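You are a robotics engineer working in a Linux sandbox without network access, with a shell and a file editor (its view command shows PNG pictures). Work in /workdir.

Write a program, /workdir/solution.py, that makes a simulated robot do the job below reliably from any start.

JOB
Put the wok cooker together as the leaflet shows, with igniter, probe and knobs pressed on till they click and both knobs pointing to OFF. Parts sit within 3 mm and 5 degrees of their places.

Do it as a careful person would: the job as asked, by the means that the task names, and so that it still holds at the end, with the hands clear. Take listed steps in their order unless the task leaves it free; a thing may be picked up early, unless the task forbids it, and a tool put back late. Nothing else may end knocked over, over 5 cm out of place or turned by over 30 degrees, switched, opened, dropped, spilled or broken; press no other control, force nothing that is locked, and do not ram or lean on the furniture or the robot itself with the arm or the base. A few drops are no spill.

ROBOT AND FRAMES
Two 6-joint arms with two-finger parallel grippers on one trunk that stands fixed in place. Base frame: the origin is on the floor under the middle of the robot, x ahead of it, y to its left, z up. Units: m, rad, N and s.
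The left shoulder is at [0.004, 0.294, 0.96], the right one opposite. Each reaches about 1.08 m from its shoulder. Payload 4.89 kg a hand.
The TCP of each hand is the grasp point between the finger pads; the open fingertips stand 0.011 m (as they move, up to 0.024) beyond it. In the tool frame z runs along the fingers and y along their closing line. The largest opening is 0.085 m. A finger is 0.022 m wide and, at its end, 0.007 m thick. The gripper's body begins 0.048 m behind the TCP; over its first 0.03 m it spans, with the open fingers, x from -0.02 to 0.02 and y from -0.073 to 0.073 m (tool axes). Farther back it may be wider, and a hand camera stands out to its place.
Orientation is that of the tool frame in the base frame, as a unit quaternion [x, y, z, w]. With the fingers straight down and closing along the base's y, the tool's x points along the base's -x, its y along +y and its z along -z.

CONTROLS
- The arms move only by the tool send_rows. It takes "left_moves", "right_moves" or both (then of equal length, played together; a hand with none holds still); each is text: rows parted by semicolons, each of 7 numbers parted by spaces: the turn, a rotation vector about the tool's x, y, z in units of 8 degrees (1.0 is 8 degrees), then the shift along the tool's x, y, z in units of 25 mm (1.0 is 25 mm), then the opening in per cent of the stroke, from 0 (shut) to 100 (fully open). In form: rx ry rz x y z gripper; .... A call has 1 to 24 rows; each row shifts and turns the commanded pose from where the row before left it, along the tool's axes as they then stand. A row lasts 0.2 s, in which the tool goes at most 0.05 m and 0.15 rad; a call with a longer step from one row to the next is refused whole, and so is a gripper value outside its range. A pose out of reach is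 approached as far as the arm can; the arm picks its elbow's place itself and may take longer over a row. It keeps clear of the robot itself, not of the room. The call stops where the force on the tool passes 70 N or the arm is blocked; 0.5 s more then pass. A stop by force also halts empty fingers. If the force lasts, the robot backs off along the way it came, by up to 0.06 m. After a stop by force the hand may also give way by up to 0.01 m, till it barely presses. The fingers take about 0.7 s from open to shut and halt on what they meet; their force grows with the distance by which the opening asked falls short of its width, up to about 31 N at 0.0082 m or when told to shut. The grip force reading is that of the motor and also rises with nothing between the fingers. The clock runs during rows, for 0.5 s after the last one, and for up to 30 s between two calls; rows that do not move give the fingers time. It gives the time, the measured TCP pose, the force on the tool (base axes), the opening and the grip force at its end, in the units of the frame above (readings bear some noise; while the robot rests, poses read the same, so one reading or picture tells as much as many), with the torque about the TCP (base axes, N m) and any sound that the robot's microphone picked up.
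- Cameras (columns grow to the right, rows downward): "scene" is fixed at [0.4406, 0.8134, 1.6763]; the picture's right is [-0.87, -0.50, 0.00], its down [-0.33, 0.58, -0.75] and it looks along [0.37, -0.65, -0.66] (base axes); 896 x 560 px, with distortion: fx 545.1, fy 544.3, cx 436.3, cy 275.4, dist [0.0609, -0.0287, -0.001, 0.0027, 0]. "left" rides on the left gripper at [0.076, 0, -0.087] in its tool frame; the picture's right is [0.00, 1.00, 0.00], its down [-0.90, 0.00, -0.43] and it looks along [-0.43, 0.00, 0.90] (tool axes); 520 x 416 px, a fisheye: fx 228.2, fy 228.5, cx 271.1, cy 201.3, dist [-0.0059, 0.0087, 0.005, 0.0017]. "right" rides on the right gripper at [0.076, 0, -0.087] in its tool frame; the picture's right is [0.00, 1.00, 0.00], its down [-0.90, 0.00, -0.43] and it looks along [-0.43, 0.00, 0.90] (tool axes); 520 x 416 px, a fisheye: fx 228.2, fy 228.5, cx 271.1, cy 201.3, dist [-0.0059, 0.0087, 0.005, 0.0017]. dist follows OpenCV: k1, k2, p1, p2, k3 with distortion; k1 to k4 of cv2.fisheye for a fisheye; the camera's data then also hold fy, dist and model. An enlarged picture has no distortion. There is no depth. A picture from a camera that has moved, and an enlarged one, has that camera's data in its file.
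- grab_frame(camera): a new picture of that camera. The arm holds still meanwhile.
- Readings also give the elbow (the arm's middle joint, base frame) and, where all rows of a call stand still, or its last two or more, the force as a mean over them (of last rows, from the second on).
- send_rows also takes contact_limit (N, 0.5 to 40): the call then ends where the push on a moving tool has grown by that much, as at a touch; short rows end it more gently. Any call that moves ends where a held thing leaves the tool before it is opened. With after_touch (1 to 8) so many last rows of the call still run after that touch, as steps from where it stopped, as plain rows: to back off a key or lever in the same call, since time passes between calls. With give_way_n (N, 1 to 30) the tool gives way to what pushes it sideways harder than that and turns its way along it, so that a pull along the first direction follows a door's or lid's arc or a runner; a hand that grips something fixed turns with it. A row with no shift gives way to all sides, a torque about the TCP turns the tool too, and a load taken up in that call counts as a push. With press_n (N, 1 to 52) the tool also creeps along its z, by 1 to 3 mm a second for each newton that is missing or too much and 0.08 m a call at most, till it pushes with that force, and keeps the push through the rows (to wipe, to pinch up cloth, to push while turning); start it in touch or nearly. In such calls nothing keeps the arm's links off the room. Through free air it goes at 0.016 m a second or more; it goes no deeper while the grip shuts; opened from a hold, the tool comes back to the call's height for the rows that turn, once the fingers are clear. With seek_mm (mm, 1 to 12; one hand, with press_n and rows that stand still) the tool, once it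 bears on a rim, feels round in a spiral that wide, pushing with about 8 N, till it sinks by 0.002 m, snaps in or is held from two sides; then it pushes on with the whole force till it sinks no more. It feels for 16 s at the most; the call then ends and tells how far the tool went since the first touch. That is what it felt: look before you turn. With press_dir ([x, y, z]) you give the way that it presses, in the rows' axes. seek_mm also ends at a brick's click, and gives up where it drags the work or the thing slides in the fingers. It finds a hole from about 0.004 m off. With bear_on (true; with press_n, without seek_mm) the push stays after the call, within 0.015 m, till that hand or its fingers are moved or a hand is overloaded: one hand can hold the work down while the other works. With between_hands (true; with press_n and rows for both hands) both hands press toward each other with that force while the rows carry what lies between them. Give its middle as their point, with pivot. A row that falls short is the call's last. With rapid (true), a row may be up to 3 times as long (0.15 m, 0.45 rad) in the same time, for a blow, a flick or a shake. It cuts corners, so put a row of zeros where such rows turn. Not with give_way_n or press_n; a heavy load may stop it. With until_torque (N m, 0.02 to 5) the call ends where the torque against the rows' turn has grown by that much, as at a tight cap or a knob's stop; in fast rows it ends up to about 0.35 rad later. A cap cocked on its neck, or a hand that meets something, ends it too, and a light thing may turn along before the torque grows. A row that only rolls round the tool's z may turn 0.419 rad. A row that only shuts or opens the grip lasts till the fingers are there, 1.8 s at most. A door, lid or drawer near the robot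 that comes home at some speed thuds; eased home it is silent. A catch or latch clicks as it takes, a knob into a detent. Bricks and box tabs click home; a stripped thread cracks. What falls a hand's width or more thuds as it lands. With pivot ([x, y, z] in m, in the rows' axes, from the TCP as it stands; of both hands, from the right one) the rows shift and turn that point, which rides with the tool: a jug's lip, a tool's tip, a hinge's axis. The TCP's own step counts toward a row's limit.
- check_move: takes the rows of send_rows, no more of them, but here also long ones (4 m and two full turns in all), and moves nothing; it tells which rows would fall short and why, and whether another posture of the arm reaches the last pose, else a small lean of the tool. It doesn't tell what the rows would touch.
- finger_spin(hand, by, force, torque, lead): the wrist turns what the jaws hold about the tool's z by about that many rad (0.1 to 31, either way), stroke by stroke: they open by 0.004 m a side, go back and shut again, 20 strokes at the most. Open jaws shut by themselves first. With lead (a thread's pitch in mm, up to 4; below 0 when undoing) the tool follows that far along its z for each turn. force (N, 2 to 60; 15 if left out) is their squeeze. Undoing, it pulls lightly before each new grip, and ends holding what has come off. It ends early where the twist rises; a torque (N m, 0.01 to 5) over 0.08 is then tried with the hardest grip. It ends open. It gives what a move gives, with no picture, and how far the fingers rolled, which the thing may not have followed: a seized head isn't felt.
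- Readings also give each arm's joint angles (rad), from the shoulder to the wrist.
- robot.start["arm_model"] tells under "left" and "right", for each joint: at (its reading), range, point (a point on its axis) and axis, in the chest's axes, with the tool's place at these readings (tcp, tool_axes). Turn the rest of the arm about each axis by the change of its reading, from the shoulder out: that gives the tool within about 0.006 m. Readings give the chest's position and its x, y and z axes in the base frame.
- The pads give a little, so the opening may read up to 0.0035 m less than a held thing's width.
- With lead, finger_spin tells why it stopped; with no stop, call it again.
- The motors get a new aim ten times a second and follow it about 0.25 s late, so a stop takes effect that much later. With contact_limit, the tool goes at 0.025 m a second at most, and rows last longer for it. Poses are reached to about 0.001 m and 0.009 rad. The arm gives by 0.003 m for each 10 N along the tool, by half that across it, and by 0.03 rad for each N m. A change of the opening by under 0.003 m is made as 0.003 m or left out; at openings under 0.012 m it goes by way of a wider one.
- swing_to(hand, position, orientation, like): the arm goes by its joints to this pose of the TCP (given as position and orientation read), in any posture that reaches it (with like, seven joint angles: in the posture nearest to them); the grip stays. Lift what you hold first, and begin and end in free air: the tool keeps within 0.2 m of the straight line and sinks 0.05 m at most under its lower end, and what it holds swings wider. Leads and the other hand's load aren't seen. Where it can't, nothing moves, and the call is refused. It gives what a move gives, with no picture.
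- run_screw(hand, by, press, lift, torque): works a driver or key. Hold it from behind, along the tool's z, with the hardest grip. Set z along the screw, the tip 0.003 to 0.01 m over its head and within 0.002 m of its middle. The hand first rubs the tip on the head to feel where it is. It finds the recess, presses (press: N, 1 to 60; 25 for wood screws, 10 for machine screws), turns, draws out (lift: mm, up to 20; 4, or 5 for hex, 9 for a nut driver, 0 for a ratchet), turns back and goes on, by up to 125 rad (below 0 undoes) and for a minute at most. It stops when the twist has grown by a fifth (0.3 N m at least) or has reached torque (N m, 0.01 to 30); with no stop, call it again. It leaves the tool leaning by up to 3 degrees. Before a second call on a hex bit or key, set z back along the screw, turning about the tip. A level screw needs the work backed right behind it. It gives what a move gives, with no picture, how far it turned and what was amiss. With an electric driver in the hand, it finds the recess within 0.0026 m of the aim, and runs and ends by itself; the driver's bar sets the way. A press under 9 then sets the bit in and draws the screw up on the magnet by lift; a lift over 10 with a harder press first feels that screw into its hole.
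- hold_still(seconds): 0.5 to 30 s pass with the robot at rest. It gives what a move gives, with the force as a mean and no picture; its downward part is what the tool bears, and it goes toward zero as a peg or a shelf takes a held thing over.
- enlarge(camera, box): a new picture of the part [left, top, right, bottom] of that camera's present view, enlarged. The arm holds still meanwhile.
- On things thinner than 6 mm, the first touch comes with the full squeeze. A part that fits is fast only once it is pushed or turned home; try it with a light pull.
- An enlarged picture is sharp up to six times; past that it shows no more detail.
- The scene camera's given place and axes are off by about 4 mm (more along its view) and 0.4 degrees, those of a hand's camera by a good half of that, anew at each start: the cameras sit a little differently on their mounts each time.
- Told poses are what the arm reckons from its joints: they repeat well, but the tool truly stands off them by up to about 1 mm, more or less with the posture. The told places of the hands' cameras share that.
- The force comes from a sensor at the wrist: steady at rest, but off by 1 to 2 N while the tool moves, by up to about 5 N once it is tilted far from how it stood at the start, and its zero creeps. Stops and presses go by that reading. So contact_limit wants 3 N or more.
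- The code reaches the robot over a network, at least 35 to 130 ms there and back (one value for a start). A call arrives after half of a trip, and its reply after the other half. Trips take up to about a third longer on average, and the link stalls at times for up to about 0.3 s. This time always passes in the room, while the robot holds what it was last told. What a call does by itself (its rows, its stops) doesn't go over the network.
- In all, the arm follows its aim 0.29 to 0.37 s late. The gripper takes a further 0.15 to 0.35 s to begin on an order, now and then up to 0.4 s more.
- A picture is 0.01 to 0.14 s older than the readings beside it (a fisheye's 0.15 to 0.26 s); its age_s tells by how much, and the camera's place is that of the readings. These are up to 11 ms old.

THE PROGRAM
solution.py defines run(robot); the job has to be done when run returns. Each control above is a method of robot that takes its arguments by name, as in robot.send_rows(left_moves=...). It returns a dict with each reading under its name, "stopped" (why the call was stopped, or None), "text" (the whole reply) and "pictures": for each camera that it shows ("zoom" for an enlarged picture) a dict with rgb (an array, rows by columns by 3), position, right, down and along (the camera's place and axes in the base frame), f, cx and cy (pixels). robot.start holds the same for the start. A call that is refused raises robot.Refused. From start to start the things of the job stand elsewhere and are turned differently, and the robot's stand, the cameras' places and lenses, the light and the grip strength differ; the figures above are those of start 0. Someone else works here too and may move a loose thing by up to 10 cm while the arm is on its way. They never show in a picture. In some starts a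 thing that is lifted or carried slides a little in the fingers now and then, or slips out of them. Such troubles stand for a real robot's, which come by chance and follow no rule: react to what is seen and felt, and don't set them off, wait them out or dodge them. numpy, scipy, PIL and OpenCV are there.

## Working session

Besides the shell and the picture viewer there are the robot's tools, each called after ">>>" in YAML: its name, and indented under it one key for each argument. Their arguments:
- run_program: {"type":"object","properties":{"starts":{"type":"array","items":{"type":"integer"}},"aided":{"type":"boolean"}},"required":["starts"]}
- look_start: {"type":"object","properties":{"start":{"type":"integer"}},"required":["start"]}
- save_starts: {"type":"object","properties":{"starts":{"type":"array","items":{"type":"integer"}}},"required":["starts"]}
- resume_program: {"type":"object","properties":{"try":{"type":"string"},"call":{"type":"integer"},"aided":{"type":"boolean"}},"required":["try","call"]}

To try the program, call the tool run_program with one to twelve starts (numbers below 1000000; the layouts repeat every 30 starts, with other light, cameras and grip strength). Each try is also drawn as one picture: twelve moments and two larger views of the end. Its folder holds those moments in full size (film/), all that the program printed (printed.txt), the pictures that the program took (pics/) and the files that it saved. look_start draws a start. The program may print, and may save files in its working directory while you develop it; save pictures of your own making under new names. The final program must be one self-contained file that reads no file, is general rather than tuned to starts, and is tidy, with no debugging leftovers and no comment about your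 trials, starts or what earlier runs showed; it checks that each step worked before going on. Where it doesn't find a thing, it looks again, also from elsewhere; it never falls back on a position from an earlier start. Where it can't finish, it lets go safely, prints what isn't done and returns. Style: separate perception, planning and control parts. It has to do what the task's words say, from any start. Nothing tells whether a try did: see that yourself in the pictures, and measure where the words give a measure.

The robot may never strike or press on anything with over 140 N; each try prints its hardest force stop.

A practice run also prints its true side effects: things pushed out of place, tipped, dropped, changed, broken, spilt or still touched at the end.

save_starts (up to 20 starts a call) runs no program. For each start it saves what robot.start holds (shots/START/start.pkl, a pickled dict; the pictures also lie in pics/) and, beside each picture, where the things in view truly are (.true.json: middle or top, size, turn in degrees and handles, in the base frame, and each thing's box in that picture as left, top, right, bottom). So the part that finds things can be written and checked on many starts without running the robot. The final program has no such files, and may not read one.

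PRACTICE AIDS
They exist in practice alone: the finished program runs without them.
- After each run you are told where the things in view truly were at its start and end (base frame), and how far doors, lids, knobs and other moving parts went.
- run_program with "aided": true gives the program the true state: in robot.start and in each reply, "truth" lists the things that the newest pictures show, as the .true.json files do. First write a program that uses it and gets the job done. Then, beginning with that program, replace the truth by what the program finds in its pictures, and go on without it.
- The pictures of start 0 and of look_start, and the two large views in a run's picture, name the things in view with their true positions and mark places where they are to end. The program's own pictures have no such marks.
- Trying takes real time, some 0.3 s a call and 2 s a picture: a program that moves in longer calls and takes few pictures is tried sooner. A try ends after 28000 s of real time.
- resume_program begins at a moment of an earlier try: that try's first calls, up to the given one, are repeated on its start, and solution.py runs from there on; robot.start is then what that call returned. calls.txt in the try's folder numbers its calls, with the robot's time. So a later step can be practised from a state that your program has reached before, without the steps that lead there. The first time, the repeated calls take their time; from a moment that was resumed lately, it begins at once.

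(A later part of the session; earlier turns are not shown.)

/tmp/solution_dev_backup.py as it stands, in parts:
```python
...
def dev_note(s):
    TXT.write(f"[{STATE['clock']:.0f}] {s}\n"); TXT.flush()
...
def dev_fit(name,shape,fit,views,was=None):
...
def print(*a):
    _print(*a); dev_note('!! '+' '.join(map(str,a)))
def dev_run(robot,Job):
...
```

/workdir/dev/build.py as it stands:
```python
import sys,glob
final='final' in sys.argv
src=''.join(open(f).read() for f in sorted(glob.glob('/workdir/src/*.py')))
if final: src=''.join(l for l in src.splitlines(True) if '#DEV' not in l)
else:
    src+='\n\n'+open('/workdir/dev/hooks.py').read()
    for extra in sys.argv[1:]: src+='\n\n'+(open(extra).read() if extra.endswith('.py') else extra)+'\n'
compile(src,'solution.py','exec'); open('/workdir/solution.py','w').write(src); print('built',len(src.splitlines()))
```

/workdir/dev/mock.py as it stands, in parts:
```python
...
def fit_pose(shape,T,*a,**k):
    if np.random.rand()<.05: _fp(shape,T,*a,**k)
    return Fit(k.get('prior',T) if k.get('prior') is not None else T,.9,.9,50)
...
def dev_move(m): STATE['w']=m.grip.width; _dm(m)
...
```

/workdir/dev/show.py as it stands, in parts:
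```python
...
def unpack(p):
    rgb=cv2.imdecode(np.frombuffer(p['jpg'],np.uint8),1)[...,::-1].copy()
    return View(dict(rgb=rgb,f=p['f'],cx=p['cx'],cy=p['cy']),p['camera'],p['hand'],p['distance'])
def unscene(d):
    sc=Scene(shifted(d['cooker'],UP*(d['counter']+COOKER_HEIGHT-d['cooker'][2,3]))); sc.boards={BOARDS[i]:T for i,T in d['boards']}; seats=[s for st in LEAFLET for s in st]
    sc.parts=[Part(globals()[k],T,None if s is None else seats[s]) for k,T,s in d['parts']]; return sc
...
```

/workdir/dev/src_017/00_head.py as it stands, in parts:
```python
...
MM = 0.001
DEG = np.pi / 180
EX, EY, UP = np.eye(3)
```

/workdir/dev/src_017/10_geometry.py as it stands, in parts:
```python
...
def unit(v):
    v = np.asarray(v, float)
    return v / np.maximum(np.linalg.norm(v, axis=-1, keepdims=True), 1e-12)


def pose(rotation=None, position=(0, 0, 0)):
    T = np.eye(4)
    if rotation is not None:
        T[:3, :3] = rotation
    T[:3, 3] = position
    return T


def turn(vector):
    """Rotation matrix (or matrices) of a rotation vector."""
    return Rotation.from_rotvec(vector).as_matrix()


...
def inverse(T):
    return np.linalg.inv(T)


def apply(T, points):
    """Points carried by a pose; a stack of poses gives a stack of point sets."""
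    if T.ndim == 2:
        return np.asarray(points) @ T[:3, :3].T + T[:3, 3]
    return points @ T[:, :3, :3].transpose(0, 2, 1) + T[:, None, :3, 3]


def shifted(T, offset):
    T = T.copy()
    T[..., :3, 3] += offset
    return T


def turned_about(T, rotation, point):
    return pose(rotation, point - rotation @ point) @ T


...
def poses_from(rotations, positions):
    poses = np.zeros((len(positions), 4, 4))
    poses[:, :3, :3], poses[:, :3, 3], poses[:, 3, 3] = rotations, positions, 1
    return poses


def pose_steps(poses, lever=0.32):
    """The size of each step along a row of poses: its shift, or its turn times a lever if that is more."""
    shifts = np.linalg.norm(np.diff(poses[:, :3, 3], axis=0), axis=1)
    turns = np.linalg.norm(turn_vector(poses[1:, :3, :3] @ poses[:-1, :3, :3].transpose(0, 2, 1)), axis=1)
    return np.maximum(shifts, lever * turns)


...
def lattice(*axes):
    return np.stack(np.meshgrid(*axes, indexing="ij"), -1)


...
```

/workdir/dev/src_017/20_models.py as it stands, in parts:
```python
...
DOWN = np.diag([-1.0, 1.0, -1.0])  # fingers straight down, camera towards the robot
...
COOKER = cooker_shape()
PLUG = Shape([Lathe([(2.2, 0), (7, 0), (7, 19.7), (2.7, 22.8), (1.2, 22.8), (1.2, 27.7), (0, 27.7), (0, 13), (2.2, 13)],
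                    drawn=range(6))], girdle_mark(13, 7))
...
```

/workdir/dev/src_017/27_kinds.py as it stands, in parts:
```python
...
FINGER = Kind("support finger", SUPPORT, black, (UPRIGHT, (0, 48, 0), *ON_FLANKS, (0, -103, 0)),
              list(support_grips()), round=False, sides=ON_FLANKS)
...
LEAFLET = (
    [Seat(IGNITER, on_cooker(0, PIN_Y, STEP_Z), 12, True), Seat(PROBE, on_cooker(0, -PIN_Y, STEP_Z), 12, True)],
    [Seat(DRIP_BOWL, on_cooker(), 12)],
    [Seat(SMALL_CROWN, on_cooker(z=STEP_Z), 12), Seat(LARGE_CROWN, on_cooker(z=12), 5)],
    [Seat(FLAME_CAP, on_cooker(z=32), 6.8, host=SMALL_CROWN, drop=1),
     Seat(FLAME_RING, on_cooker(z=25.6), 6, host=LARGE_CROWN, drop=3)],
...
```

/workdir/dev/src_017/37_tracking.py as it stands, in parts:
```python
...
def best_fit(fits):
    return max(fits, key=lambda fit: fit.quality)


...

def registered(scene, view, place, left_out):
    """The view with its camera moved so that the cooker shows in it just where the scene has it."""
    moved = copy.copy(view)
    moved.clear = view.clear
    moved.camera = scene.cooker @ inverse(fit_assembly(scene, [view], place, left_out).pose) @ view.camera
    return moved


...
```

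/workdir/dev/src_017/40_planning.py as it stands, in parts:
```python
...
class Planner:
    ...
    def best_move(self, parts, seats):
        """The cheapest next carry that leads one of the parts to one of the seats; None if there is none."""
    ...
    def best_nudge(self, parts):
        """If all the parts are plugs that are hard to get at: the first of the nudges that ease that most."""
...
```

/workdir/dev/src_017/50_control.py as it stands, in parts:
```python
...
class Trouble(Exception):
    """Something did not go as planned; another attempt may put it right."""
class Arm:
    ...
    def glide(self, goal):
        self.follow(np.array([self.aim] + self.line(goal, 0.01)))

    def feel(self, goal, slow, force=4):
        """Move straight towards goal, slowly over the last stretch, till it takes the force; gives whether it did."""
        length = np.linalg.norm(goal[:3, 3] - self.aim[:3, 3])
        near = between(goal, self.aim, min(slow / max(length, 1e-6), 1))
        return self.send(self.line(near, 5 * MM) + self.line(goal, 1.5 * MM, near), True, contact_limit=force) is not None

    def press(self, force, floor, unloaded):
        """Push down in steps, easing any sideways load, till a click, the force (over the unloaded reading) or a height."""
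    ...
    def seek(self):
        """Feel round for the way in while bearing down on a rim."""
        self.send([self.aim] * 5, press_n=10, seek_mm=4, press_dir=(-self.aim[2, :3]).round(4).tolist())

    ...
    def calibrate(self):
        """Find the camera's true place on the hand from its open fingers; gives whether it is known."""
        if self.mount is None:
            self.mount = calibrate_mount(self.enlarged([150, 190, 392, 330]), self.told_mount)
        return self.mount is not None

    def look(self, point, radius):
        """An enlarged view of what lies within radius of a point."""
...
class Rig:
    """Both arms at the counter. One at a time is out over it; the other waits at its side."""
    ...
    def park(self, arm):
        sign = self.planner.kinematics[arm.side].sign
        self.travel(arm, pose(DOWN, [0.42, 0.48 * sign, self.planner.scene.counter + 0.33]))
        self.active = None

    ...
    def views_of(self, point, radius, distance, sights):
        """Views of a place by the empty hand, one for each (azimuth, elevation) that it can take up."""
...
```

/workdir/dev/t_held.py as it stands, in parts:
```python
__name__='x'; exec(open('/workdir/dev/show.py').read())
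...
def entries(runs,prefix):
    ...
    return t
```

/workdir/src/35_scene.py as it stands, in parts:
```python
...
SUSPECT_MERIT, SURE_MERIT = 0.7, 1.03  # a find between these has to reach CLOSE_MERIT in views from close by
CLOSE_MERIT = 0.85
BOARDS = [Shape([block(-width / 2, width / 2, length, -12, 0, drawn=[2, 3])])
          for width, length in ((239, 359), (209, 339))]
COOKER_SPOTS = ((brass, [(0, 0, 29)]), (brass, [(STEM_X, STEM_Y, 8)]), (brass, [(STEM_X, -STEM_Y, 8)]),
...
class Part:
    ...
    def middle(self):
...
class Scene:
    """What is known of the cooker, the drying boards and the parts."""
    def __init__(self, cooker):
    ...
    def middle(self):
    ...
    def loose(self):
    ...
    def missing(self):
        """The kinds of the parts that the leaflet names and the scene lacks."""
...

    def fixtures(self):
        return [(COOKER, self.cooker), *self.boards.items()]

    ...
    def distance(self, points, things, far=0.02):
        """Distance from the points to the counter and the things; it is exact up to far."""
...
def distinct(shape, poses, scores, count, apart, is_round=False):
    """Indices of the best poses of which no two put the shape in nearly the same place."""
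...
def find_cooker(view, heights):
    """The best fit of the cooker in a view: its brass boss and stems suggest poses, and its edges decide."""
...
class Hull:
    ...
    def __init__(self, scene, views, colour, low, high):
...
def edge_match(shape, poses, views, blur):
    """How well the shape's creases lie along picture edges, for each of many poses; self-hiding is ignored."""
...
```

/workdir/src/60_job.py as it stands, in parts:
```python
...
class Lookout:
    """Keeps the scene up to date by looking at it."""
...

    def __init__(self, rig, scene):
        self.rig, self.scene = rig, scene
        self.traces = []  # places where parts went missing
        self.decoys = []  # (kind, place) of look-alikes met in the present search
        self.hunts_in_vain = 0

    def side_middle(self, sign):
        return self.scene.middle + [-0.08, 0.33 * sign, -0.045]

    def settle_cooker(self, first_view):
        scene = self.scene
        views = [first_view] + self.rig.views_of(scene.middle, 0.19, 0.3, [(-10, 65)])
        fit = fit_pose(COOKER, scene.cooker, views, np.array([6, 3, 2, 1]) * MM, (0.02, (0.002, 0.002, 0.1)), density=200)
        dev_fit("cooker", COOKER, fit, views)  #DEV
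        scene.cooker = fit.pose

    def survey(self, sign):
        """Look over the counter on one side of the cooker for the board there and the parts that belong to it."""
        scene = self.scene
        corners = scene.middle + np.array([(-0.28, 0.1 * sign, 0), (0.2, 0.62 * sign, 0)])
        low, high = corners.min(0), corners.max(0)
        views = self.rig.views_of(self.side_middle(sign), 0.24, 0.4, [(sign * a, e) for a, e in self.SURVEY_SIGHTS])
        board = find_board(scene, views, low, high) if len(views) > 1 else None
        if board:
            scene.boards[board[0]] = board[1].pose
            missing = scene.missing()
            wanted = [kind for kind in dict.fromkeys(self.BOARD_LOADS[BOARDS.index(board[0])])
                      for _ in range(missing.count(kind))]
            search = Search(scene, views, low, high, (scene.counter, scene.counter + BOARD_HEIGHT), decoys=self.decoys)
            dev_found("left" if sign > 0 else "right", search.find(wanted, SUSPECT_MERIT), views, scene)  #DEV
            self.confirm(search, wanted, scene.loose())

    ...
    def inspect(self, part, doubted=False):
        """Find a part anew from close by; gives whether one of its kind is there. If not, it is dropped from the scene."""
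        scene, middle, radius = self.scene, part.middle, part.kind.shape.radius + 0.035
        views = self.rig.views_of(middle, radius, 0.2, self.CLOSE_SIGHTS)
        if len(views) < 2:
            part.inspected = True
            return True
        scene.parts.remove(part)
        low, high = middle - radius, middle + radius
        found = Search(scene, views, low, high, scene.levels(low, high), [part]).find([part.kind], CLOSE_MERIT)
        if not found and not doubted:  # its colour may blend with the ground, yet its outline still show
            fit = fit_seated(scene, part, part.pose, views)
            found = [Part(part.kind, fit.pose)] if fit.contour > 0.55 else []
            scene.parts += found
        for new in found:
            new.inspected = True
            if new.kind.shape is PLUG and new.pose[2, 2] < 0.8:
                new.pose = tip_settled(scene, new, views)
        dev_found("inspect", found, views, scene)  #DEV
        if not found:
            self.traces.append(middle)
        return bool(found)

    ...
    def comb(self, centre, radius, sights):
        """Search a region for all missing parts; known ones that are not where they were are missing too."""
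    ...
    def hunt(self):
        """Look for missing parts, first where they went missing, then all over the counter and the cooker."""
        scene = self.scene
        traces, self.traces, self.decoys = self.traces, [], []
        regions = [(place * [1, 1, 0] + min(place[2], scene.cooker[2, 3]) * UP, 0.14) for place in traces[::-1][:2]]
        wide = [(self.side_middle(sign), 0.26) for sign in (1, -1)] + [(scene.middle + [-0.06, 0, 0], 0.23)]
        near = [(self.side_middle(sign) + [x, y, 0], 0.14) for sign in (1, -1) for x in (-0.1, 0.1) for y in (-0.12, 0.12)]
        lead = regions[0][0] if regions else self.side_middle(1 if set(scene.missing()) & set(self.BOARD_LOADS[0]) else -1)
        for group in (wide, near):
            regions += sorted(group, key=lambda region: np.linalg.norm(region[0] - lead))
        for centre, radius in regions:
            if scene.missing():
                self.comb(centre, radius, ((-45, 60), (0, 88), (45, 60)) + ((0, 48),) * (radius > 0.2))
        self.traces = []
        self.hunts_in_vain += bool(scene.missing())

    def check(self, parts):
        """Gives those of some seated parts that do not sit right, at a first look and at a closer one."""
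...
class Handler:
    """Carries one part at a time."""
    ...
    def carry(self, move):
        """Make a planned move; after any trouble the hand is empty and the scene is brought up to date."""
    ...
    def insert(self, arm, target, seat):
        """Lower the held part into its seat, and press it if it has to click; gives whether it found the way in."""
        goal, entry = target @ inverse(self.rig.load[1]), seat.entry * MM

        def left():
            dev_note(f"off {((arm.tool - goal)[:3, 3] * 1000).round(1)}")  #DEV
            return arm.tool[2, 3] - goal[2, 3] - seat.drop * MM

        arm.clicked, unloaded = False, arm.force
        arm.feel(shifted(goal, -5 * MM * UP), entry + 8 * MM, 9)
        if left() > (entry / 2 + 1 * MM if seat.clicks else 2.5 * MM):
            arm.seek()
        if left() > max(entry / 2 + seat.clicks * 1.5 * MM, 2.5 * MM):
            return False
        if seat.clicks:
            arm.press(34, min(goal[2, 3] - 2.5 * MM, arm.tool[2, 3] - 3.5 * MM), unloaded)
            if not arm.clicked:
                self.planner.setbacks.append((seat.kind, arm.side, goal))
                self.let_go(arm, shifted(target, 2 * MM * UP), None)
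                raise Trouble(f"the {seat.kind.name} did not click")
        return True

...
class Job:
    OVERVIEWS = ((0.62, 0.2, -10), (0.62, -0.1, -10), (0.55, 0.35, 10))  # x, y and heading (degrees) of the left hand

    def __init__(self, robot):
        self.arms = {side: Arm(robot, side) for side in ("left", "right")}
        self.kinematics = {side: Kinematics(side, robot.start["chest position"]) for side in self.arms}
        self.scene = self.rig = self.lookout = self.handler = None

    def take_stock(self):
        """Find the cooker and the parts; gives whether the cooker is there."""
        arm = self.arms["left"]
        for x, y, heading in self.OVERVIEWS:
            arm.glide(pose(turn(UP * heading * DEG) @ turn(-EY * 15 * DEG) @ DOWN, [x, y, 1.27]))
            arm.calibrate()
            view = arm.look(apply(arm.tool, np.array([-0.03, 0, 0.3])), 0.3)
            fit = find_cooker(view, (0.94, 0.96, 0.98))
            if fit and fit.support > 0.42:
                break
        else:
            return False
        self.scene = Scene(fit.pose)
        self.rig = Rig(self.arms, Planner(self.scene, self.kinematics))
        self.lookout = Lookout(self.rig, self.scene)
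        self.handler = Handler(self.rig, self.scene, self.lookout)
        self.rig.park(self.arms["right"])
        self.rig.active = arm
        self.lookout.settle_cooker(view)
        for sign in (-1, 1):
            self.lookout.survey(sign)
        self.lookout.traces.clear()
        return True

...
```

```bash
cd /workdir; python3 - <<'EOF'
def sub(f,a,b,n=1):
    s=open('src/'+f).read(); assert s.count(a)==n,(f,a,s.count(a)); open('src/'+f,'w').write(s.replace(a,b))
sub('35_scene.py','''    def fixtures(self):''','''    def at_brink(self, part):
        """Whether the part is a plug that lies so near an edge that a jolt would roll it off."""
        if part.kind.shape is not PLUG or abs(part.pose[2, 2]) > 0.3:
            return False
        beneath = apply(part.pose, 10 * MM * UP) - 10 * MM * UP + np.outer([-6, 6], unit(np.cross(part.pose[:3, 2], UP))) * MM
        return self.distance(beneath, self.fixtures()).max() > 0

    def move_cooker(self, T):
        for part in self.parts:
            if part.seat:
                part.pose = T @ inverse(self.cooker) @ part.pose
        self.cooker = T

    def fixtures(self):''')
sub('37_tracking.py','''def registered(scene''','''def refit_cooker(scene, views):
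    """Fit the cooker where it was or, if it has been slid over the counter, anywhere around."""
    blockers = [(part.kind.shape, part.pose) for part in scene.parts]

    def fit_from(T, hidden=()):
        return fit_pose(COOKER, T, views, np.array([6, 3, 2, 1]) * MM, ((0.02, 0.02, 1e-4), (1e-4, 1e-4, 0.1)),
                        blockers=hidden, density=200)

    fit = fit_from(scene.cooker, blockers)
    if fit.support > COOKER_SUPPORT:
        return fit
    shifts = lattice(*2 * [np.arange(-0.11, 0.11, 0.005)], [0]).reshape(-1, 3)
    poses = [shifted(turned_about(scene.cooker, turn(UP * yaw * DEG), scene.middle), shifts) for yaw in range(-30, 31, 3)]
    scores = np.concatenate([edge_match(COOKER, batch, views, 3 * MM) for batch in poses])
    poses = np.concatenate(poses)
    rival = best_fit(fit_from(poses[i]) for i in distinct(COOKER, poses, scores, 10, 0.01))
    return rival if rival.support > 1.3 * fit.support else fit


def registered(scene''')
sub('35_scene.py','''CLOSE_MERIT = 0.85
''','''CLOSE_MERIT = 0.85
COOKER_SUPPORT = 0.42  # the least share of its edges that bears the cooker out
''')
s=open('src/60_job.py').read()
a=s.index('    def __init__(self, rig, scene):'); b=s.index('    def survey(self, sign):')
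s=s[:a]+'''    def __init__(self, rig, scene):
        self.rig, self.scene = rig, scene
        self.traces = []  # places where parts went missing
        self.decoys = []  # (kind, place) of look-alikes met in the present search
        self.unfound = 0  # how many parts the last hunt left missing
        self.hunts_in_vain = 0

    def side_middle(self, sign):
        return self.scene.middle + [-0.08, 0.33 * sign, -0.045]

    def settle_cooker(self, first_view):
        scene = self.scene
        views = [first_view] + self.rig.views_of(scene.middle, 0.19, 0.3, [(-10, 65)])
        fit = fit_pose(COOKER, scene.cooker, views, np.array([6, 3, 2, 1]) * MM, (0.02, (0.002, 0.002, 0.1)), density=200)
        dev_fit("cooker", COOKER, fit, views)  #DEV
        scene.cooker = fit.pose

    def follow_cooker(self):
        """See whether the cooker still stands where it did."""
        scene = self.scene
        views = self.rig.views_of(scene.middle, 0.25, 0.33, [(0, 72)])
        fit = refit_cooker(scene, views)
        dev_fit("follow", COOKER, fit, views, scene.cooker)  #DEV
        if fit.support > 0.7 * COOKER_SUPPORT and pose_steps(np.array([fit.pose, scene.cooker]), 0.15)[0] > 2 * MM:
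            scene.move_cooker(fit.pose)

'''+s[b:]
open('src/60_job.py','w').write(s)
f='60_job.py'
sub(f,'''        if not found and not doubted:  # its''','''        if not found:  # its''')
sub(f,'''        if not found:
            self.traces.append(middle)''','''        if not found and not doubted:
            self.traces.append(middle)''')
sub(f,'''        scene = self.scene
        traces, self.traces, self.decoys = self.traces, [], []
        regions = [(place * [1, 1, 0] + min(place[2], scene.cooker[2, 3]) * UP, 0.14) for place in traces[::-1][:2]]
''','''        scene, self.decoys = self.scene, []
        for sign in (-1, 1):
            if not any(sign * (T[1, 3] - scene.middle[1]) > 0 for T in scene.boards.values()):
                self.survey(sign)
        regions = [(place * [1, 1, 0] + min(place[2], scene.cooker[2, 3]) * UP, 0.14) for place in self.traces[::-1][:2]]
''')
sub(f,'''        for centre, radius in regions:
            if scene.missing():
                self.comb(centre, radius, ((-45, 60), (0, 88), (45, 60)) + ((0, 48),) * (radius > 0.2))
        self.traces = []
''','''        swing = (0, 25, -25)[self.hunts_in_vain % 3]
        for centre, radius in regions:
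            if scene.missing():
                self.comb(centre, radius, [(swing - 45, 60), (0, 88), (swing + 45, 60)] + [(swing, 48)] * (radius > 0.2))
        self.traces, self.unfound = [], len(scene.missing())
''')
sub(f,'''"""Look for missing parts, first where they went missing, then all over the counter and the cooker."""''',
 '''"""Look for missing parts: on boards not yet seen, where they went missing, then all over counter and cooker."""''')
sub(f,'''        arm.clicked, unloaded = False, arm.force
        arm.feel(shifted(goal, -5 * MM * UP), entry + 8 * MM, 9)
        if left() > (entry / 2 + 1 * MM if seat.clicks else 2.5 * MM):
            arm.seek()
''','''        arm.clicked, unloaded = False, arm.force
        enough = entry / 2 + 1 * MM if seat.clicks else 2.5 * MM
        arm.feel(shifted(goal, -5 * MM * UP), entry + 8 * MM, 9)
        if left() > enough and seat.clicks:
            arm.press(8, goal[2, 3] + enough, unloaded)
        if left() > enough:
            arm.seek()
''')
s=open('src/60_job.py').read()
a=s.index('    def take_stock(self):')
s=s[:a]+'''    def find_cooker(self):
        """Look for the cooker from one place after another, and set up the scene round it."""
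        arm = self.arms["left"]
        for x, y, heading in self.OVERVIEWS:
            arm.glide(pose(turn(UP * heading * DEG) @ turn(-EY * 15 * DEG) @ DOWN, [x, y, 1.27]))
            arm.calibrate()
            view = arm.look(apply(arm.tool, np.array([-0.03, 0, 0.3])), 0.3)
            fit = find_cooker(view, (0.94, 0.96, 0.98))
            if fit and fit.support > COOKER_SUPPORT:
                break
        else:
            raise Trouble("the cooker was not found")
        self.scene = Scene(fit.pose)
        self.rig = Rig(self.arms, Planner(self.scene, self.kinematics))
        self.lookout = Lookout(self.rig, self.scene)
        self.handler = Handler(self.rig, self.scene, self.lookout)
        self.rig.park(self.arms["right"])
        self.rig.active = arm
        self.lookout.settle_cooker(view)

    def open_seats(self, step):
        return [seat for seat in step if not any(part.seat is seat for part in self.scene.parts)]

    def at_hand(self, seats):
        return [part for part in self.scene.loose() if any(part.kind is seat.kind for seat in seats)]

    def advance(self, seats):
        """Make one carry towards filling the seats. A plug at a brink comes first; of seats alike, the farthest."""
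        for part in self.at_hand(seats):
            unsure = not part.inspected and (part.kind.shape is PLUG or part.pose[2, 2] < 0.99)
            if unsure and not self.lookout.inspect(part):
                return
        seats = sorted(seats, key=lambda seat: -(self.scene.cooker @ seat.place)[0, 3])
        planner, parts = self.rig.planner, self.at_hand(seats)
        for choice in filter(None, ([part for part in parts if self.scene.at_brink(part)], parts)):
            nudge = planner.best_nudge(choice)
            if nudge:
                dev_note(f"== nudge {nudge.part.kind.name} {nudge.side} {nudge.part.middle.round(3)} {(nudge.shift * 1000).round()} cost {nudge.cost:.1f}")  #DEV
                return self.handler.nudge(nudge)
            move = seats[0].kind is FINGER and planner.best_move(choice, seats[:1]) or planner.best_move(choice, seats)
            if move:
                dev_move(move)  #DEV
                return self.handler.carry(move)
        for part in parts:
            self.lookout.inspect(part)
        raise Trouble("no way was found to bring a part to its place")

    def approve(self, step):
        """Check the seated parts of a step; any that does not sit right counts as loose again."""
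        wrong = self.lookout.check([part for part in self.scene.parts if part.seat in step])
        for part in wrong:
            print(f"The {part.kind.name} does not sit right.")
            part.seat = None
            self.lookout.inspect(part)
        return not wrong

    def complete(self, step):
        """Work at a step of the leaflet till it is seen to be done; gives whether it was."""
        lookout, cooker_in_doubt = self.lookout, step is not LEAFLET[0] and self.open_seats(step)
        for _ in range(5 * len(step) + 8):
            seats = self.open_seats(step)
            try:
                if cooker_in_doubt:
                    lookout.follow_cooker()
                    cooker_in_doubt = False
                if len(self.scene.missing()) > lookout.unfound or seats and not self.at_hand(seats):
                    if lookout.hunts_in_vain == self.MOST_HUNTS:
                        print(f"Not found: {', '.join(kind.name for kind in self.scene.missing())}.")
                        return False
                    lookout.hunt()
                elif seats:
                    self.advance(seats)
                elif self.approve(step):
                    return True
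            except Trouble as trouble:
                print(f"Trouble: {trouble}.")
                cooker_in_doubt = True
        return False

    def run(self):
        done = False
        try:
            self.find_cooker()
            done = all(self.complete(step) for step in LEAFLET + LEAFLET[-3:-1])  # the hand may have upset the last two
            if self.rig.active:
                self.rig.park(self.rig.active)
        except Trouble as trouble:
            print(f"Trouble: {trouble}.")
        undone = [seat.kind.name for step in LEAFLET for seat in (self.open_seats(step) if self.scene else step)]
        print("The cooker is assembled." if done else f"Not done: {', '.join(undone) or 'the last check'}.")


def run(robot):
    dev_run(robot, Job)  #DEV
    return  #DEV
    Job(robot).run()
'''
s=s.replace('''heading (degrees) of the left hand
''','''heading (degrees) of the left hand
    MOST_HUNTS = 4
''')
s=s.replace('def find_cooker(self):','def get_bearings(self):').replace('self.find_cooker()','self.get_bearings()')
open('src/60_job.py','w').write(s)
EOF
sed -n 1,120p src/10_geometry.py; cat dev/mock.py; cat dev/inject.py
```

```text
# ======================================================================================
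# Geometry
# ======================================================================================

def unit(v):
    v = np.asarray(v, float)
    return v / np.maximum(np.linalg.norm(v, axis=-1, keepdims=True), 1e-12)


def pose(rotation=None, position=(0, 0, 0)):
    T = np.eye(4)
    if rotation is not None:
        T[:3, :3] = rotation
    T[:3, 3] = position
    return T


def turn(vector):
    """Rotation matrix (or matrices) of a rotation vector."""
    return Rotation.from_rotvec(vector).as_matrix()


def turn_vector(rotation):
    return Rotation.from_matrix(rotation).as_rotvec()


def turn_onto(a, b):
    """The shortest rotation that takes direction a to direction b."""
    axis = np.cross(a, b)
    if np.linalg.norm(axis) < 1e-9:
        axis = np.cross(a, EX if abs(a[0]) < 0.9 else EY) * 1e-12
    return turn(unit(axis * 1e6) * np.arctan2(np.linalg.norm(axis), np.dot(a, b)))


def inverse(T):
    return np.linalg.inv(T)


def apply(T, points):
    """Points carried by a pose; a stack of poses gives a stack of point sets."""
    if T.ndim == 2:
        return np.asarray(points) @ T[:3, :3].T + T[:3, 3]
    return points @ T[:, :3, :3].transpose(0, 2, 1) + T[:, None, :3, 3]


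def shifted(T, offset):
    T = T.copy()
    T[..., :3, 3] += offset
    return T


def turned_about(T, rotation, point):
    return pose(rotation, point - rotation @ point) @ T


def angle_between(a, b):
    return np.arccos(np.clip(np.sum(unit(a) * unit(b), axis=-1), -1, 1))


def poses_from(rotations, positions):
    poses = np.zeros((len(positions), 4, 4))
    poses[:, :3, :3], poses[:, :3, 3], poses[:, 3, 3] = rotations, positions, 1
    return poses


def pose_steps(poses, lever=0.32):
    """The size of each step along a row of poses: its shift, or its turn times a lever if that is more."""
    shifts = np.linalg.norm(np.diff(poses[:, :3, 3], axis=0), axis=1)
    turns = np.linalg.norm(turn_vector(poses[1:, :3, :3] @ poses[:-1, :3, :3].transpose(0, 2, 1)), axis=1)
    return np.maximum(shifts, lever * turns)


def between(A, B, share):
    return pose(turn(share * turn_vector(B[:3, :3] @ A[:3, :3].T)) @ A[:3, :3], A[:3, 3] + share * (B[:3, 3] - A[:3, 3]))


def lattice(*axes):
    return np.stack(np.meshgrid(*axes, indexing="ij"), -1)


def spaced(low, high, step):
    return np.linspace(low, high, int(np.ceil((high - low) / step - 1e-6)) + 1)


class Solid:
    """A solid made from a counter-clockwise outline (given in mm) and placed by a frame."""

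    CELL, MARGIN = 0.25 * MM, 12 * MM

    def __init__(self, outline, frame=None, drawn=None):
        self.outline = np.array(outline, float) * MM
        self.frame = np.eye(4) if frame is None else frame
        self.drawn = range(len(outline)) if drawn is None else drawn  # corners that show as edges
        self.sides = np.roll(self.outline, -1, 0) - self.outline
        self.normals = unit(self.sides[:, ::-1] * [1, -1])
        before = np.roll(self.sides, 1, 0)
        self.convex = before[:, 0] * self.sides[:, 1] >= before[:, 1] * self.sides[:, 0]

    def open_sides(self):
        return range(len(self.outline))

    @cached_property
    def table(self):
        """Signed distance to the outline on a grid."""
        low, high = self.outline.min(0) - self.MARGIN, self.outline.max(0) + self.MARGIN
        p = lattice(*(np.arange(a, b, self.CELL) for a, b in zip(low, high)))
        distance, inside = np.full(p.shape[:2], np.inf), np.zeros(p.shape[:2], bool)
        for i, (a, side) in enumerate(zip(self.outline, self.sides)):
            d = p - a
            if i in self.open_sides():
                along = np.clip(d @ side / (side @ side), 0, 1)
                distance = np.minimum(distance, np.linalg.norm(d - along[..., None] * side, axis=-1))
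            if side[1]:
                inside ^= ((d[..., 1] < 0) != (d[..., 1] < side[1])) & (d[..., 0] < d[..., 1] * side[0] / side[1])
        return low, np.where(inside, -distance, distance).astype(np.float32)

    def flat_distance(self, u, v):
        low, table = self.table
        u, v = (u - low[0]) / self.CELL, (v - low[1]) / self.CELL
        i, j = np.clip(u, 0, table.shape[0] - 1), np.clip(v, 0, table.shape[1] - 1)
"""smoke test of the job code with a kinematic robot and blank pictures replaced by survey pictures"""
import os; os.chdir('/tmp')
exec(open('/workdir/solution.py').read())
import pickle
st=pickle.load(open('/workdir/shots/0/start.pkl','rb'))
class Robot:
    class Refused(Exception): pass
    start=st
    def __init__(s):
        s.T={k:pose(Rotation.from_quat(st[k+'_orientation']).as_matrix(),st[k+'_position']) for k in('left','right')}; s.w={'left':STROKE,'right':STROKE}; s.t=0
        s.m={k:inverse(s.T[k])@camera_pose(st['pictures'][k]) for k in s.T}
    def reply(s):
        r=dict(clock=s.t,stopped=None,text='')
        for k in s.T: r.update({k+'_position':s.T[k][:3,3].copy(),k+'_orientation':Rotation.from_matrix(s.T[k][:3,:3]).as_quat(),k+'_opening':s.w[k],k+'_force':[0,0,0],k+'_ft_torque':[0,0,0]})
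        return r
    def send_rows(s,left_moves=None,right_moves=None,**kw):
        k='left' if left_moves else 'right'; rows=(left_moves or right_moves).split(';'); assert len(rows)<=24
        for r in rows:
            v=np.array(r.split(),float); assert np.linalg.norm(v[:3])*8*DEG<=.15 and np.linalg.norm(v[3:6])<=2 and 0<=v[6]<=100,v
            s.T[k]=s.T[k]@pose(turn(v[:3]*8*DEG),v[3:6]*.025); s.w[k]=v[6]*STROKE/100 or STATE.get('w',0); s.t+=.2
        s.t+=.6; r=s.reply(); r['stopped']='changed by as much' if kw.get('contact_limit')==5 else None; r['heard']='snap' if kw.get('contact_limit',0)>20 else ''; return r
    def hold_still(s,seconds): s.t+=seconds+.6; return s.reply()
    def enlarge(s,camera,box):
        C=s.T[camera]@s.m[camera]; f=228*520/(box[2]-box[0]); assert box[2]>box[0] and box[3]>box[1],box
        return dict(pictures=dict(zoom=dict(rgb=np.random.randint(90,110,(520,520,3),np.uint8),f=f,cx=260-((box[0]+box[2])/2-271)*f/228,cy=260-((box[1]+box[3])/2-201)*f/228,position=C[:3,3],right=C[:3,0],down=C[:3,1],along=C[:3,2])))
import glob,json,sys
exec(open('/workdir/dev/truth.py').read())
S=int(sys.argv[1]) if len(sys.argv)>1 else 1
sc,tr=truth_scene(S)
if os.path.exists(f'/workdir/dev/scenes/{S}.pkl'):
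    d=pickle.load(open(f'/workdir/dev/scenes/{S}.pkl','rb')); sc=Scene(shifted(d['cooker'],UP*(d['counter']+COOKER_HEIGHT-d['cooker'][2,3]))); sc.boards={BOARDS[i]:T for i,T in d['boards']}; sc.parts=[Part(globals()[k],T) for k,T,s in d['parts']]
calibrate_mount=lambda p,m:m
find_cooker=lambda v,h:Fit(sc.cooker,1,1,1)
_fp=fit_pose
def fit_pose(shape,T,*a,**k):
    if np.random.rand()<.05: _fp(shape,T,*a,**k)
    return Fit(k.get('prior',T) if k.get('prior') is not None else T,.9,.9,50)
find_board=lambda scene,views,low,high:(BOARDS[int(low[1]<sc.middle[1])],Fit(sc.boards[BOARDS[int(low[1]<sc.middle[1])]],1,1,1))
def _find(self,wanted,*a,**k):
    if self.hints: self.scene.parts.append(self.hints[0]); return [self.hints[0]]
    out=[]; wanted=list(wanted)
    for p in sc.parts:
        if p.kind in wanted and not any(p is q for q in self.scene.parts) and np.all(p.middle[:2]>self.low[:2]) and np.all(p.middle[:2]<self.high[:2]):
            wanted.remove(p.kind); p.merit=1.5; out.append(p); self.scene.parts.append(p)
    return out
Search.find=_find
_dm=dev_move
def dev_move(m): STATE['w']=m.grip.width; _dm(m)
spot_match=lambda *a:[1]
_pr=Arm.press
def _press(self,*a):
    _pr(self,*a); self.clicked=True
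Arm.press=_press
run(Robot())
_fit_held=fit_held; _seen={}; _rng=np.random.default_rng(int(time.time()*1000)%100000+os.getpid())
def fit_held(kind,held,view):
    f=_fit_held(kind,held,view); _seen[kind]=_seen.get(kind,0)+1
    if _seen[kind] in ((1,3) if kind is FINGER else (1,)):
        d=turn(UP*_rng.uniform(0,6.3))@EX*_rng.uniform(3,6)*MM; dev_note(f'inject {(d*1000).round(1)}')
        f=Fit(shifted(f.pose,d),f.support,f.contour,f.count)
    return f
```

```bash
cd /workdir; sleep 420; wc -l /tmp/r1.txt /tmp/r2.txt; grep -v "NEW \[\] LOST \[\]" /tmp/r1.txt /tmp/r2.txt | cut -c1-220; pgrep -f t_refind
```

```text
  139 /tmp/r1.txt
  148 /tmp/r2.txt
  287 total
/tmp/r1.txt:017_1020 59 inspect 0s min 0.00 NEW [] LOST ['igniter 0.00 [0.699 0.352 0.919]']
/tmp/r1.txt:017_1084 45 inspect 0s min 1.50 NEW [] LOST ['probe 0.00 [0.782 0.006 0.993]']
/tmp/r1.txt:017_1084 86 inspect 0s min 0.00 NEW [] LOST ['igniter 0.00 [0.599 0.291 0.92 ]']
/tmp/r1.txt:017_1116 79 inspect 1s min 0.00 NEW [] LOST ['igniter 0.00 [0.674 0.383 0.92 ]']
/tmp/r1.txt:017_1116 249 inspect 0s min 0.00 NEW [] LOST ['finger 0.00 [ 0.648 -0.165  0.92 ]']
/tmp/r1.txt:017_1147 60 inspect 0s min 0.00 NEW [] LOST ['probe 0.00 [0.649 0.644 0.926]']
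/tmp/r1.txt:017_1178 231 inspect 1s min 0.00 NEW [] LOST ['finger 0.00 [ 0.801 -0.183  0.92 ]']
/tmp/r1.txt:017_1273 40 inspect 0s min 0.00 NEW [] LOST ['probe 0.00 [ 0.549 -0.175  0.918]']
/tmp/r1.txt:017_1273 81 inspect 0s min 0.00 NEW [] LOST ['igniter 0.00 [0.616 0.305 0.919]']
/tmp/r1.txt:017_1273 257 inspect 1s min 0.00 NEW [] LOST ['finger 0.00 [ 0.581 -0.152  0.921]']
/tmp/r1.txt:017_1304 58 inspect 0s min 0.00 NEW [] LOST ['probe 0.00 [ 0.601 -0.153  0.919]']
/tmp/r1.txt:017_1337 9 right 9s min 0.88 NEW ['finger 0.88 [0.672 0.022 0.943]'] LOST ['finger 0.00 [0.63  0.051 0.934]']
/tmp/r1.txt:017_1337 13 inspect 4s min 0.96 NEW ['finger 0.96 [0.671 0.022 0.944]'] LOST []
/tmp/r1.txt:017_1337 37 inspect 5s min 0.92 NEW ['finger 0.92 [0.671 0.022 0.944]'] LOST []
/tmp/r1.txt:017_1337 74 inspect 4s min 0.94 NEW ['finger 0.94 [0.671 0.022 0.944]'] LOST []
/tmp/r1.txt:017_1337 117 inspect 4s min 0.91 NEW ['finger 0.91 [0.671 0.022 0.944]'] LOST []
/tmp/r1.txt:017_1337 149 inspect 4s min 0.96 NEW ['finger 0.96 [0.671 0.022 0.944]'] LOST []
/tmp/r1.txt:017_1337 200 inspect 5s min 0.91 NEW ['finger 0.91 [0.671 0.022 0.944]'] LOST []
/tmp/r1.txt:017_1337 232 inspect 4s min 0.95 NEW ['finger 0.95 [0.671 0.022 0.944]'] LOST []
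/tmp/r1.txt:017_1369 62 inspect 0s min 0.00 NEW [] LOST ['igniter 0.00 [0.75 0.52 0.92]']
/tmp/r1.txt:015_28 58 inspect 0s min 0.00 NEW [] LOST ['probe 0.00 [ 0.576 -0.128  0.918]']
/tmp/r2.txt:014_18 55 inspect 0s min 0.00 NEW [] LOST ['probe 0.00 [0.713 0.383 0.92 ]']
/tmp/r2.txt:014_18 89 inspect 0s min 0.00 NEW [] LOST ['igniter 0.00 [0.713 0.379 0.919]']
/tmp/r2.txt:014_6 77 inspect 2s min 0.00 NEW [] LOST ['igniter 0.00 [0.672 0.383 0.919]']
/tmp/r2.txt:014_6 261 inspect 0s min 0.00 NEW [] LOST ['finger 0.00 [ 0.669 -0.043  0.92 ]']
/tmp/r2.txt:013_0 58 inspect 0s min 0.00 NEW [] LOST ['igniter 0.00 [0.701 0.35  0.92 ]']
/tmp/r2.txt:013_6 39 inspect 1s min 0.00 NEW [] LOST ['igniter 0.00 [0.6   0.344 0.906]']
/tmp/r2.txt:013_7 57 inspect 0s min 0.00 NEW [] LOST ['probe 0.00 [0.648 0.641 0.925]']
/tmp/r2.txt:013_9 63 inspect 0s min 0.00 NEW [] LOST ['probe 0.00 [0.676 0.333 0.919]']
/tmp/r2.txt:016_16 55 inspect 0s min 0.00 NEW [] LOST ['probe 0.00 [0.778 0.021 0.97 ]']
/tmp/r2.txt:016_16 118 inspect 0s min 0.00 NEW [] LOST ['probe 0.00 [ 0.598 -0.115  0.918]']
/tmp/r2.txt:016_25 101 inspect 0s min 0.00 NEW [] LOST ['igniter 0.00 [0.655 0.375 0.92 ]']
```

```bash
cd /workdir; python3 - <<'EOF'
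def sub(f,a,b,n=1):
    s=open('src/'+f).read(); assert s.count(a)==n,(f,a,s.count(a)); open('src/'+f,'w').write(s.replace(a,b))
sub('37_tracking.py','if fit.support > COOKER_SUPPORT:','if fit.support > COOKER_SUPPORT or not views:')
EOF
sed -i 's/Fit(shifted(f.pose,d),f.support,f.contour,f.count)/Fit(shifted(f.pose,d),f.support,f.contour,f.outline,f.count)/' dev/inject.py
cat > dev/t_follow.py <<'EOF'
exec(open('/workdir/dev/t_held.py').read())
rng=np.random.default_rng(0)
for tag,i,l,L in entries(sys.argv[2:],sys.argv[1]):
    if l[1]!=sys.argv[1]: continue
    views=[unpack(l[5][-1])]; out=[]
    for size in (0,.004,.012,.06):
        sc=unscene(l[6]); sc.move_cooker(l[3]); T=sc.cooker.copy()
        sc.move_cooker(shifted(turned_about(T,turn(UP*rng.normal()*size*3),sc.middle),turn(UP*rng.uniform(0,6.3))@EX*size))
        t0=time.time(); f=refit_cooker(sc,views)
        out.append('s%.2f e%.1f %.0fs'%(f.support,1000*pose_steps(np.array([f.pose,T]),.15)[0],time.time()-t0))
    print(tag,i,' | '.join(out),flush=True)
EOF
export OMP_NUM_THREADS=1; (python3 dev/t_refind.py comb 017_1051 017_1337 > /tmp/r3.txt 2>&1 &); python3 dev/t_follow.py cooker 017; python3 dev/build.py; python3 dev/mock.py 1 | tail -5;  grep -c . /tmp/log.txt; grep "==" /tmp/log.txt | head -4
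```

```text
built 2461
The cooker is assembled.
clock 409 real 7 cpu 7
341
[48] == igniter left cost 1.2 tilt 46/45 gap 7 grip 14
[72] == flame probe left cost 1.2 tilt 45/45 gap 7 grip 15
[103] == drip bowl left cost 0.4 tilt 0/0 gap 7 grip 1
[136] == grey crown left cost 0.0 tilt 0/0 gap 7 grip 0Traceback (most recent call last):
  File "/workdir/dev/t_follow.py", line 9, in <module>
    t0=time.time(); f=refit_cooker(sc,views)
                      ~~~~~~~~~~~~^^^^^^^^^^
  File "/workdir/src/37_tracking.py", line 99, in refit_cooker
    poses = [shifted(turned_about(scene.cooker, turn(UP * yaw * DEG), scene.middle), shifts) for yaw in range(-30, 31, 3)]
             ~~~~~~~^^^^^^^^^^^^^^^^^^^^^^^^^^^^^^^^^^^^^^^^^^^^^^^^^^^^^^^^^^^^^^^^^^^^^^^^
  File "/workdir/src/10_geometry.py", line 48, in shifted
    T[..., :3, 3] += offset
ValueError: non-broadcastable output operand with shape (3,) doesn't match the broadcast shape (1936,3)
```

```bash
cd /workdir; python3 - <<'EOF'
def sub(f,a,b,n=1):
    s=open('src/'+f).read(); assert s.count(a)==n,(f,a,s.count(a)); open('src/'+f,'w').write(s.replace(a,b))
sub('37_tracking.py','''    poses = [shifted(turned_about(scene.cooker, turn(UP * yaw * DEG), scene.middle), shifts) for yaw in range(-30, 31, 3)]
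''','''    turned = [turned_about(scene.cooker, turn(UP * yaw * DEG), scene.middle) for yaw in range(-30, 31, 3)]
    poses = [poses_from(T[:3, :3], T[:3, 3] + shifts) for T in turned]
''')
EOF
export OMP_NUM_THREADS=1; python3 dev/t_follow.py cooker 017
```

```text
17_1020 3 s0.61 e0.3 0s | s0.61 e0.3 0s | s0.61 e0.3 0s | s0.61 e0.3 0s
17_1051 3 s0.62 e0.4 0s | s0.62 e0.4 0s | s0.62 e0.4 0s | s0.62 e0.4 0s
17_1084 3 s0.69 e0.3 0s | s0.69 e0.3 0s | s0.69 e0.3 0s | s0.69 e0.3 0s
17_1116 3 s0.59 e0.4 0s | s0.59 e0.4 0s | s0.59 e0.4 0s | s0.59 e0.4 0s
17_1147 3 s0.57 e0.1 0s | s0.56 e0.1 0s | s0.57 e0.1 0s | s0.57 e0.1 0s
17_1178 3 s0.64 e0.6 0s | s0.64 e0.6 0s | s0.64 e0.6 0s | s0.64 e0.6 0s
17_1209 3 s0.64 e0.2 0s | s0.64 e0.2 0s | s0.64 e0.2 0s | s0.64 e0.2 0s
17_1241 4 s0.50 e0.3 0s | s0.50 e0.3 0s | s0.50 e0.3 0s | s0.50 e0.3 0s
17_1273 3 s0.63 e0.2 0s | s0.63 e0.2 0s | s0.63 e0.2 0s | s0.63 e0.2 0s
17_1304 3 s0.62 e0.3 0s | s0.62 e0.3 0s | s0.62 e0.3 0s | s0.62 e0.3 0s
17_1337 3 s0.64 e0.2 0s | s0.64 e0.2 0s | s0.64 e0.2 0s | s0.64 e0.2 0s
17_1369 3 s0.57 e0.4 0s | s0.57 e0.4 0s | s0.57 e0.4 0s | s0.57 e0.4 0s
```

```bash
cd /workdir; for f in runs/01[0-7]_*/log.txt; do awk -v f=$(echo $f | cut -d/ -f2) '/==/ {m=$0} /left the (hand|tool)\.$|measured one\.$|not as it was seen/ {t=$0; w=1; n=0} w && /(comb|inspect): [a-z]/ {print f, "|", substr(m,index(m,"==")+3,18), "|", substr(t,index(t,"Trouble")+9,38), "|", substr($0,index($0,":")+2,60); w=0} {if (/inspect: [a-z]/) last=$0}' $f; done; cat /tmp/r3.txt | grep -v "NEW \[\] LOST \[\]" | cut -c1-200 | head -40
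```

```text
010_start13 | flame probe >> rig | the flame probe is not as it was seen. | probe 1.43 [0.629 0.067 0.968] t90
010_start13 | drip bowl left cos | the left arm stopped on its way: stopp | bowl 1.09 [0.679 0.492 0.919] t0
012_start4 | nudge igniter left | the igniter is not as it was seen. | igniter 1.45 [0.582 0.161 0.907] t90
012_start4 | brass crown left c | the left arm stopped on its way: stopp | crown 1.51 [0.766 0.207 0.922] t0
013_start0 | support finger lef | the left arm stopped on its way: stopp | finger 1.55 [ 0.728 -0.195  0.943] t0
013_start0 | support finger lef | the left arm stopped on its way: stopp | finger 1.50 [ 0.774 -0.181  0.942] t0
013_start3 | knob right cost 0. | the igniter is not as it was seen. | knob 1.51 [0.679 0.076 0.972] t0
013_start9 | drip bowl left cos | the left arm stopped on its way: stopp | bowl 1.11 [0.742 0.543 0.92 ] t0
013_start9 | support finger lef | the left arm stopped on its way: stopp | finger 1.43 [ 0.755 -0.229  0.92 ] t96
014_start11 | grey crown left co | the grey crown is not as it was seen. | crown 1.20 [0.689 0.419 0.921] t0
014_start18 | igniter right cost | the igniter is not as it was seen. | igniter 1.50 [0.798 0.255 0.918] t90
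014_start18 | flame cap left cos | the left arm stopped on its way: stopp | cap 1.51 [ 0.712 -0.259  0.919] t0
014_start20 | drip bowl left cos | the left arm stopped on its way: stopp | bowl 1.15 [0.896 0.507 0.919] t0
014_start20 | flame cap left cos | the left arm stopped on its way: stopp | cap 1.58 [ 0.731 -0.235  0.92 ] t0
015_start24 | support finger lef | the left arm stopped on its way: stopp | finger 1.51 [ 0.683 -0.294  0.943] t0
015_start25 | brass crown left c | the left arm stopped on its way: stopp | crown 1.54 [0.739 0.329 0.922] t0
015_start26 | support finger rig | the right arm stopped on its way: stop | finger 1.48 [ 0.578 -0.348  0.944] t0
015_start26 | knob right cost 0. | the right arm stopped on its way: stop | knob 1.63 [ 0.567 -0.335  0.922] t0
016_start25 | igniter left cost  | the igniter is not as it was seen. | igniter 1.53 [0.675 0.453 0.919] t90
017_start1178 | support finger >>  | the right arm stopped on its way: stop | finger 0.95 [ 0.99  -0.171  0.911] t93
017_start1178 | support finger >>  | the right arm stopped on its way: stop | finger 1.58 [ 0.784 -0.211  0.919] t95
017_start1273 | igniter >> left co | the flame probe is not as it was seen. | igniter 1.36 [0.616 0.305 0.919] t90
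017_1051 143 comb 2s min 0.75 NEW ['igniter 0.75 [0.649 0.04  0.974]'] LOST []
```

```bash
cd /workdir; python3 dev/build.py
```

```text
built 2462
```

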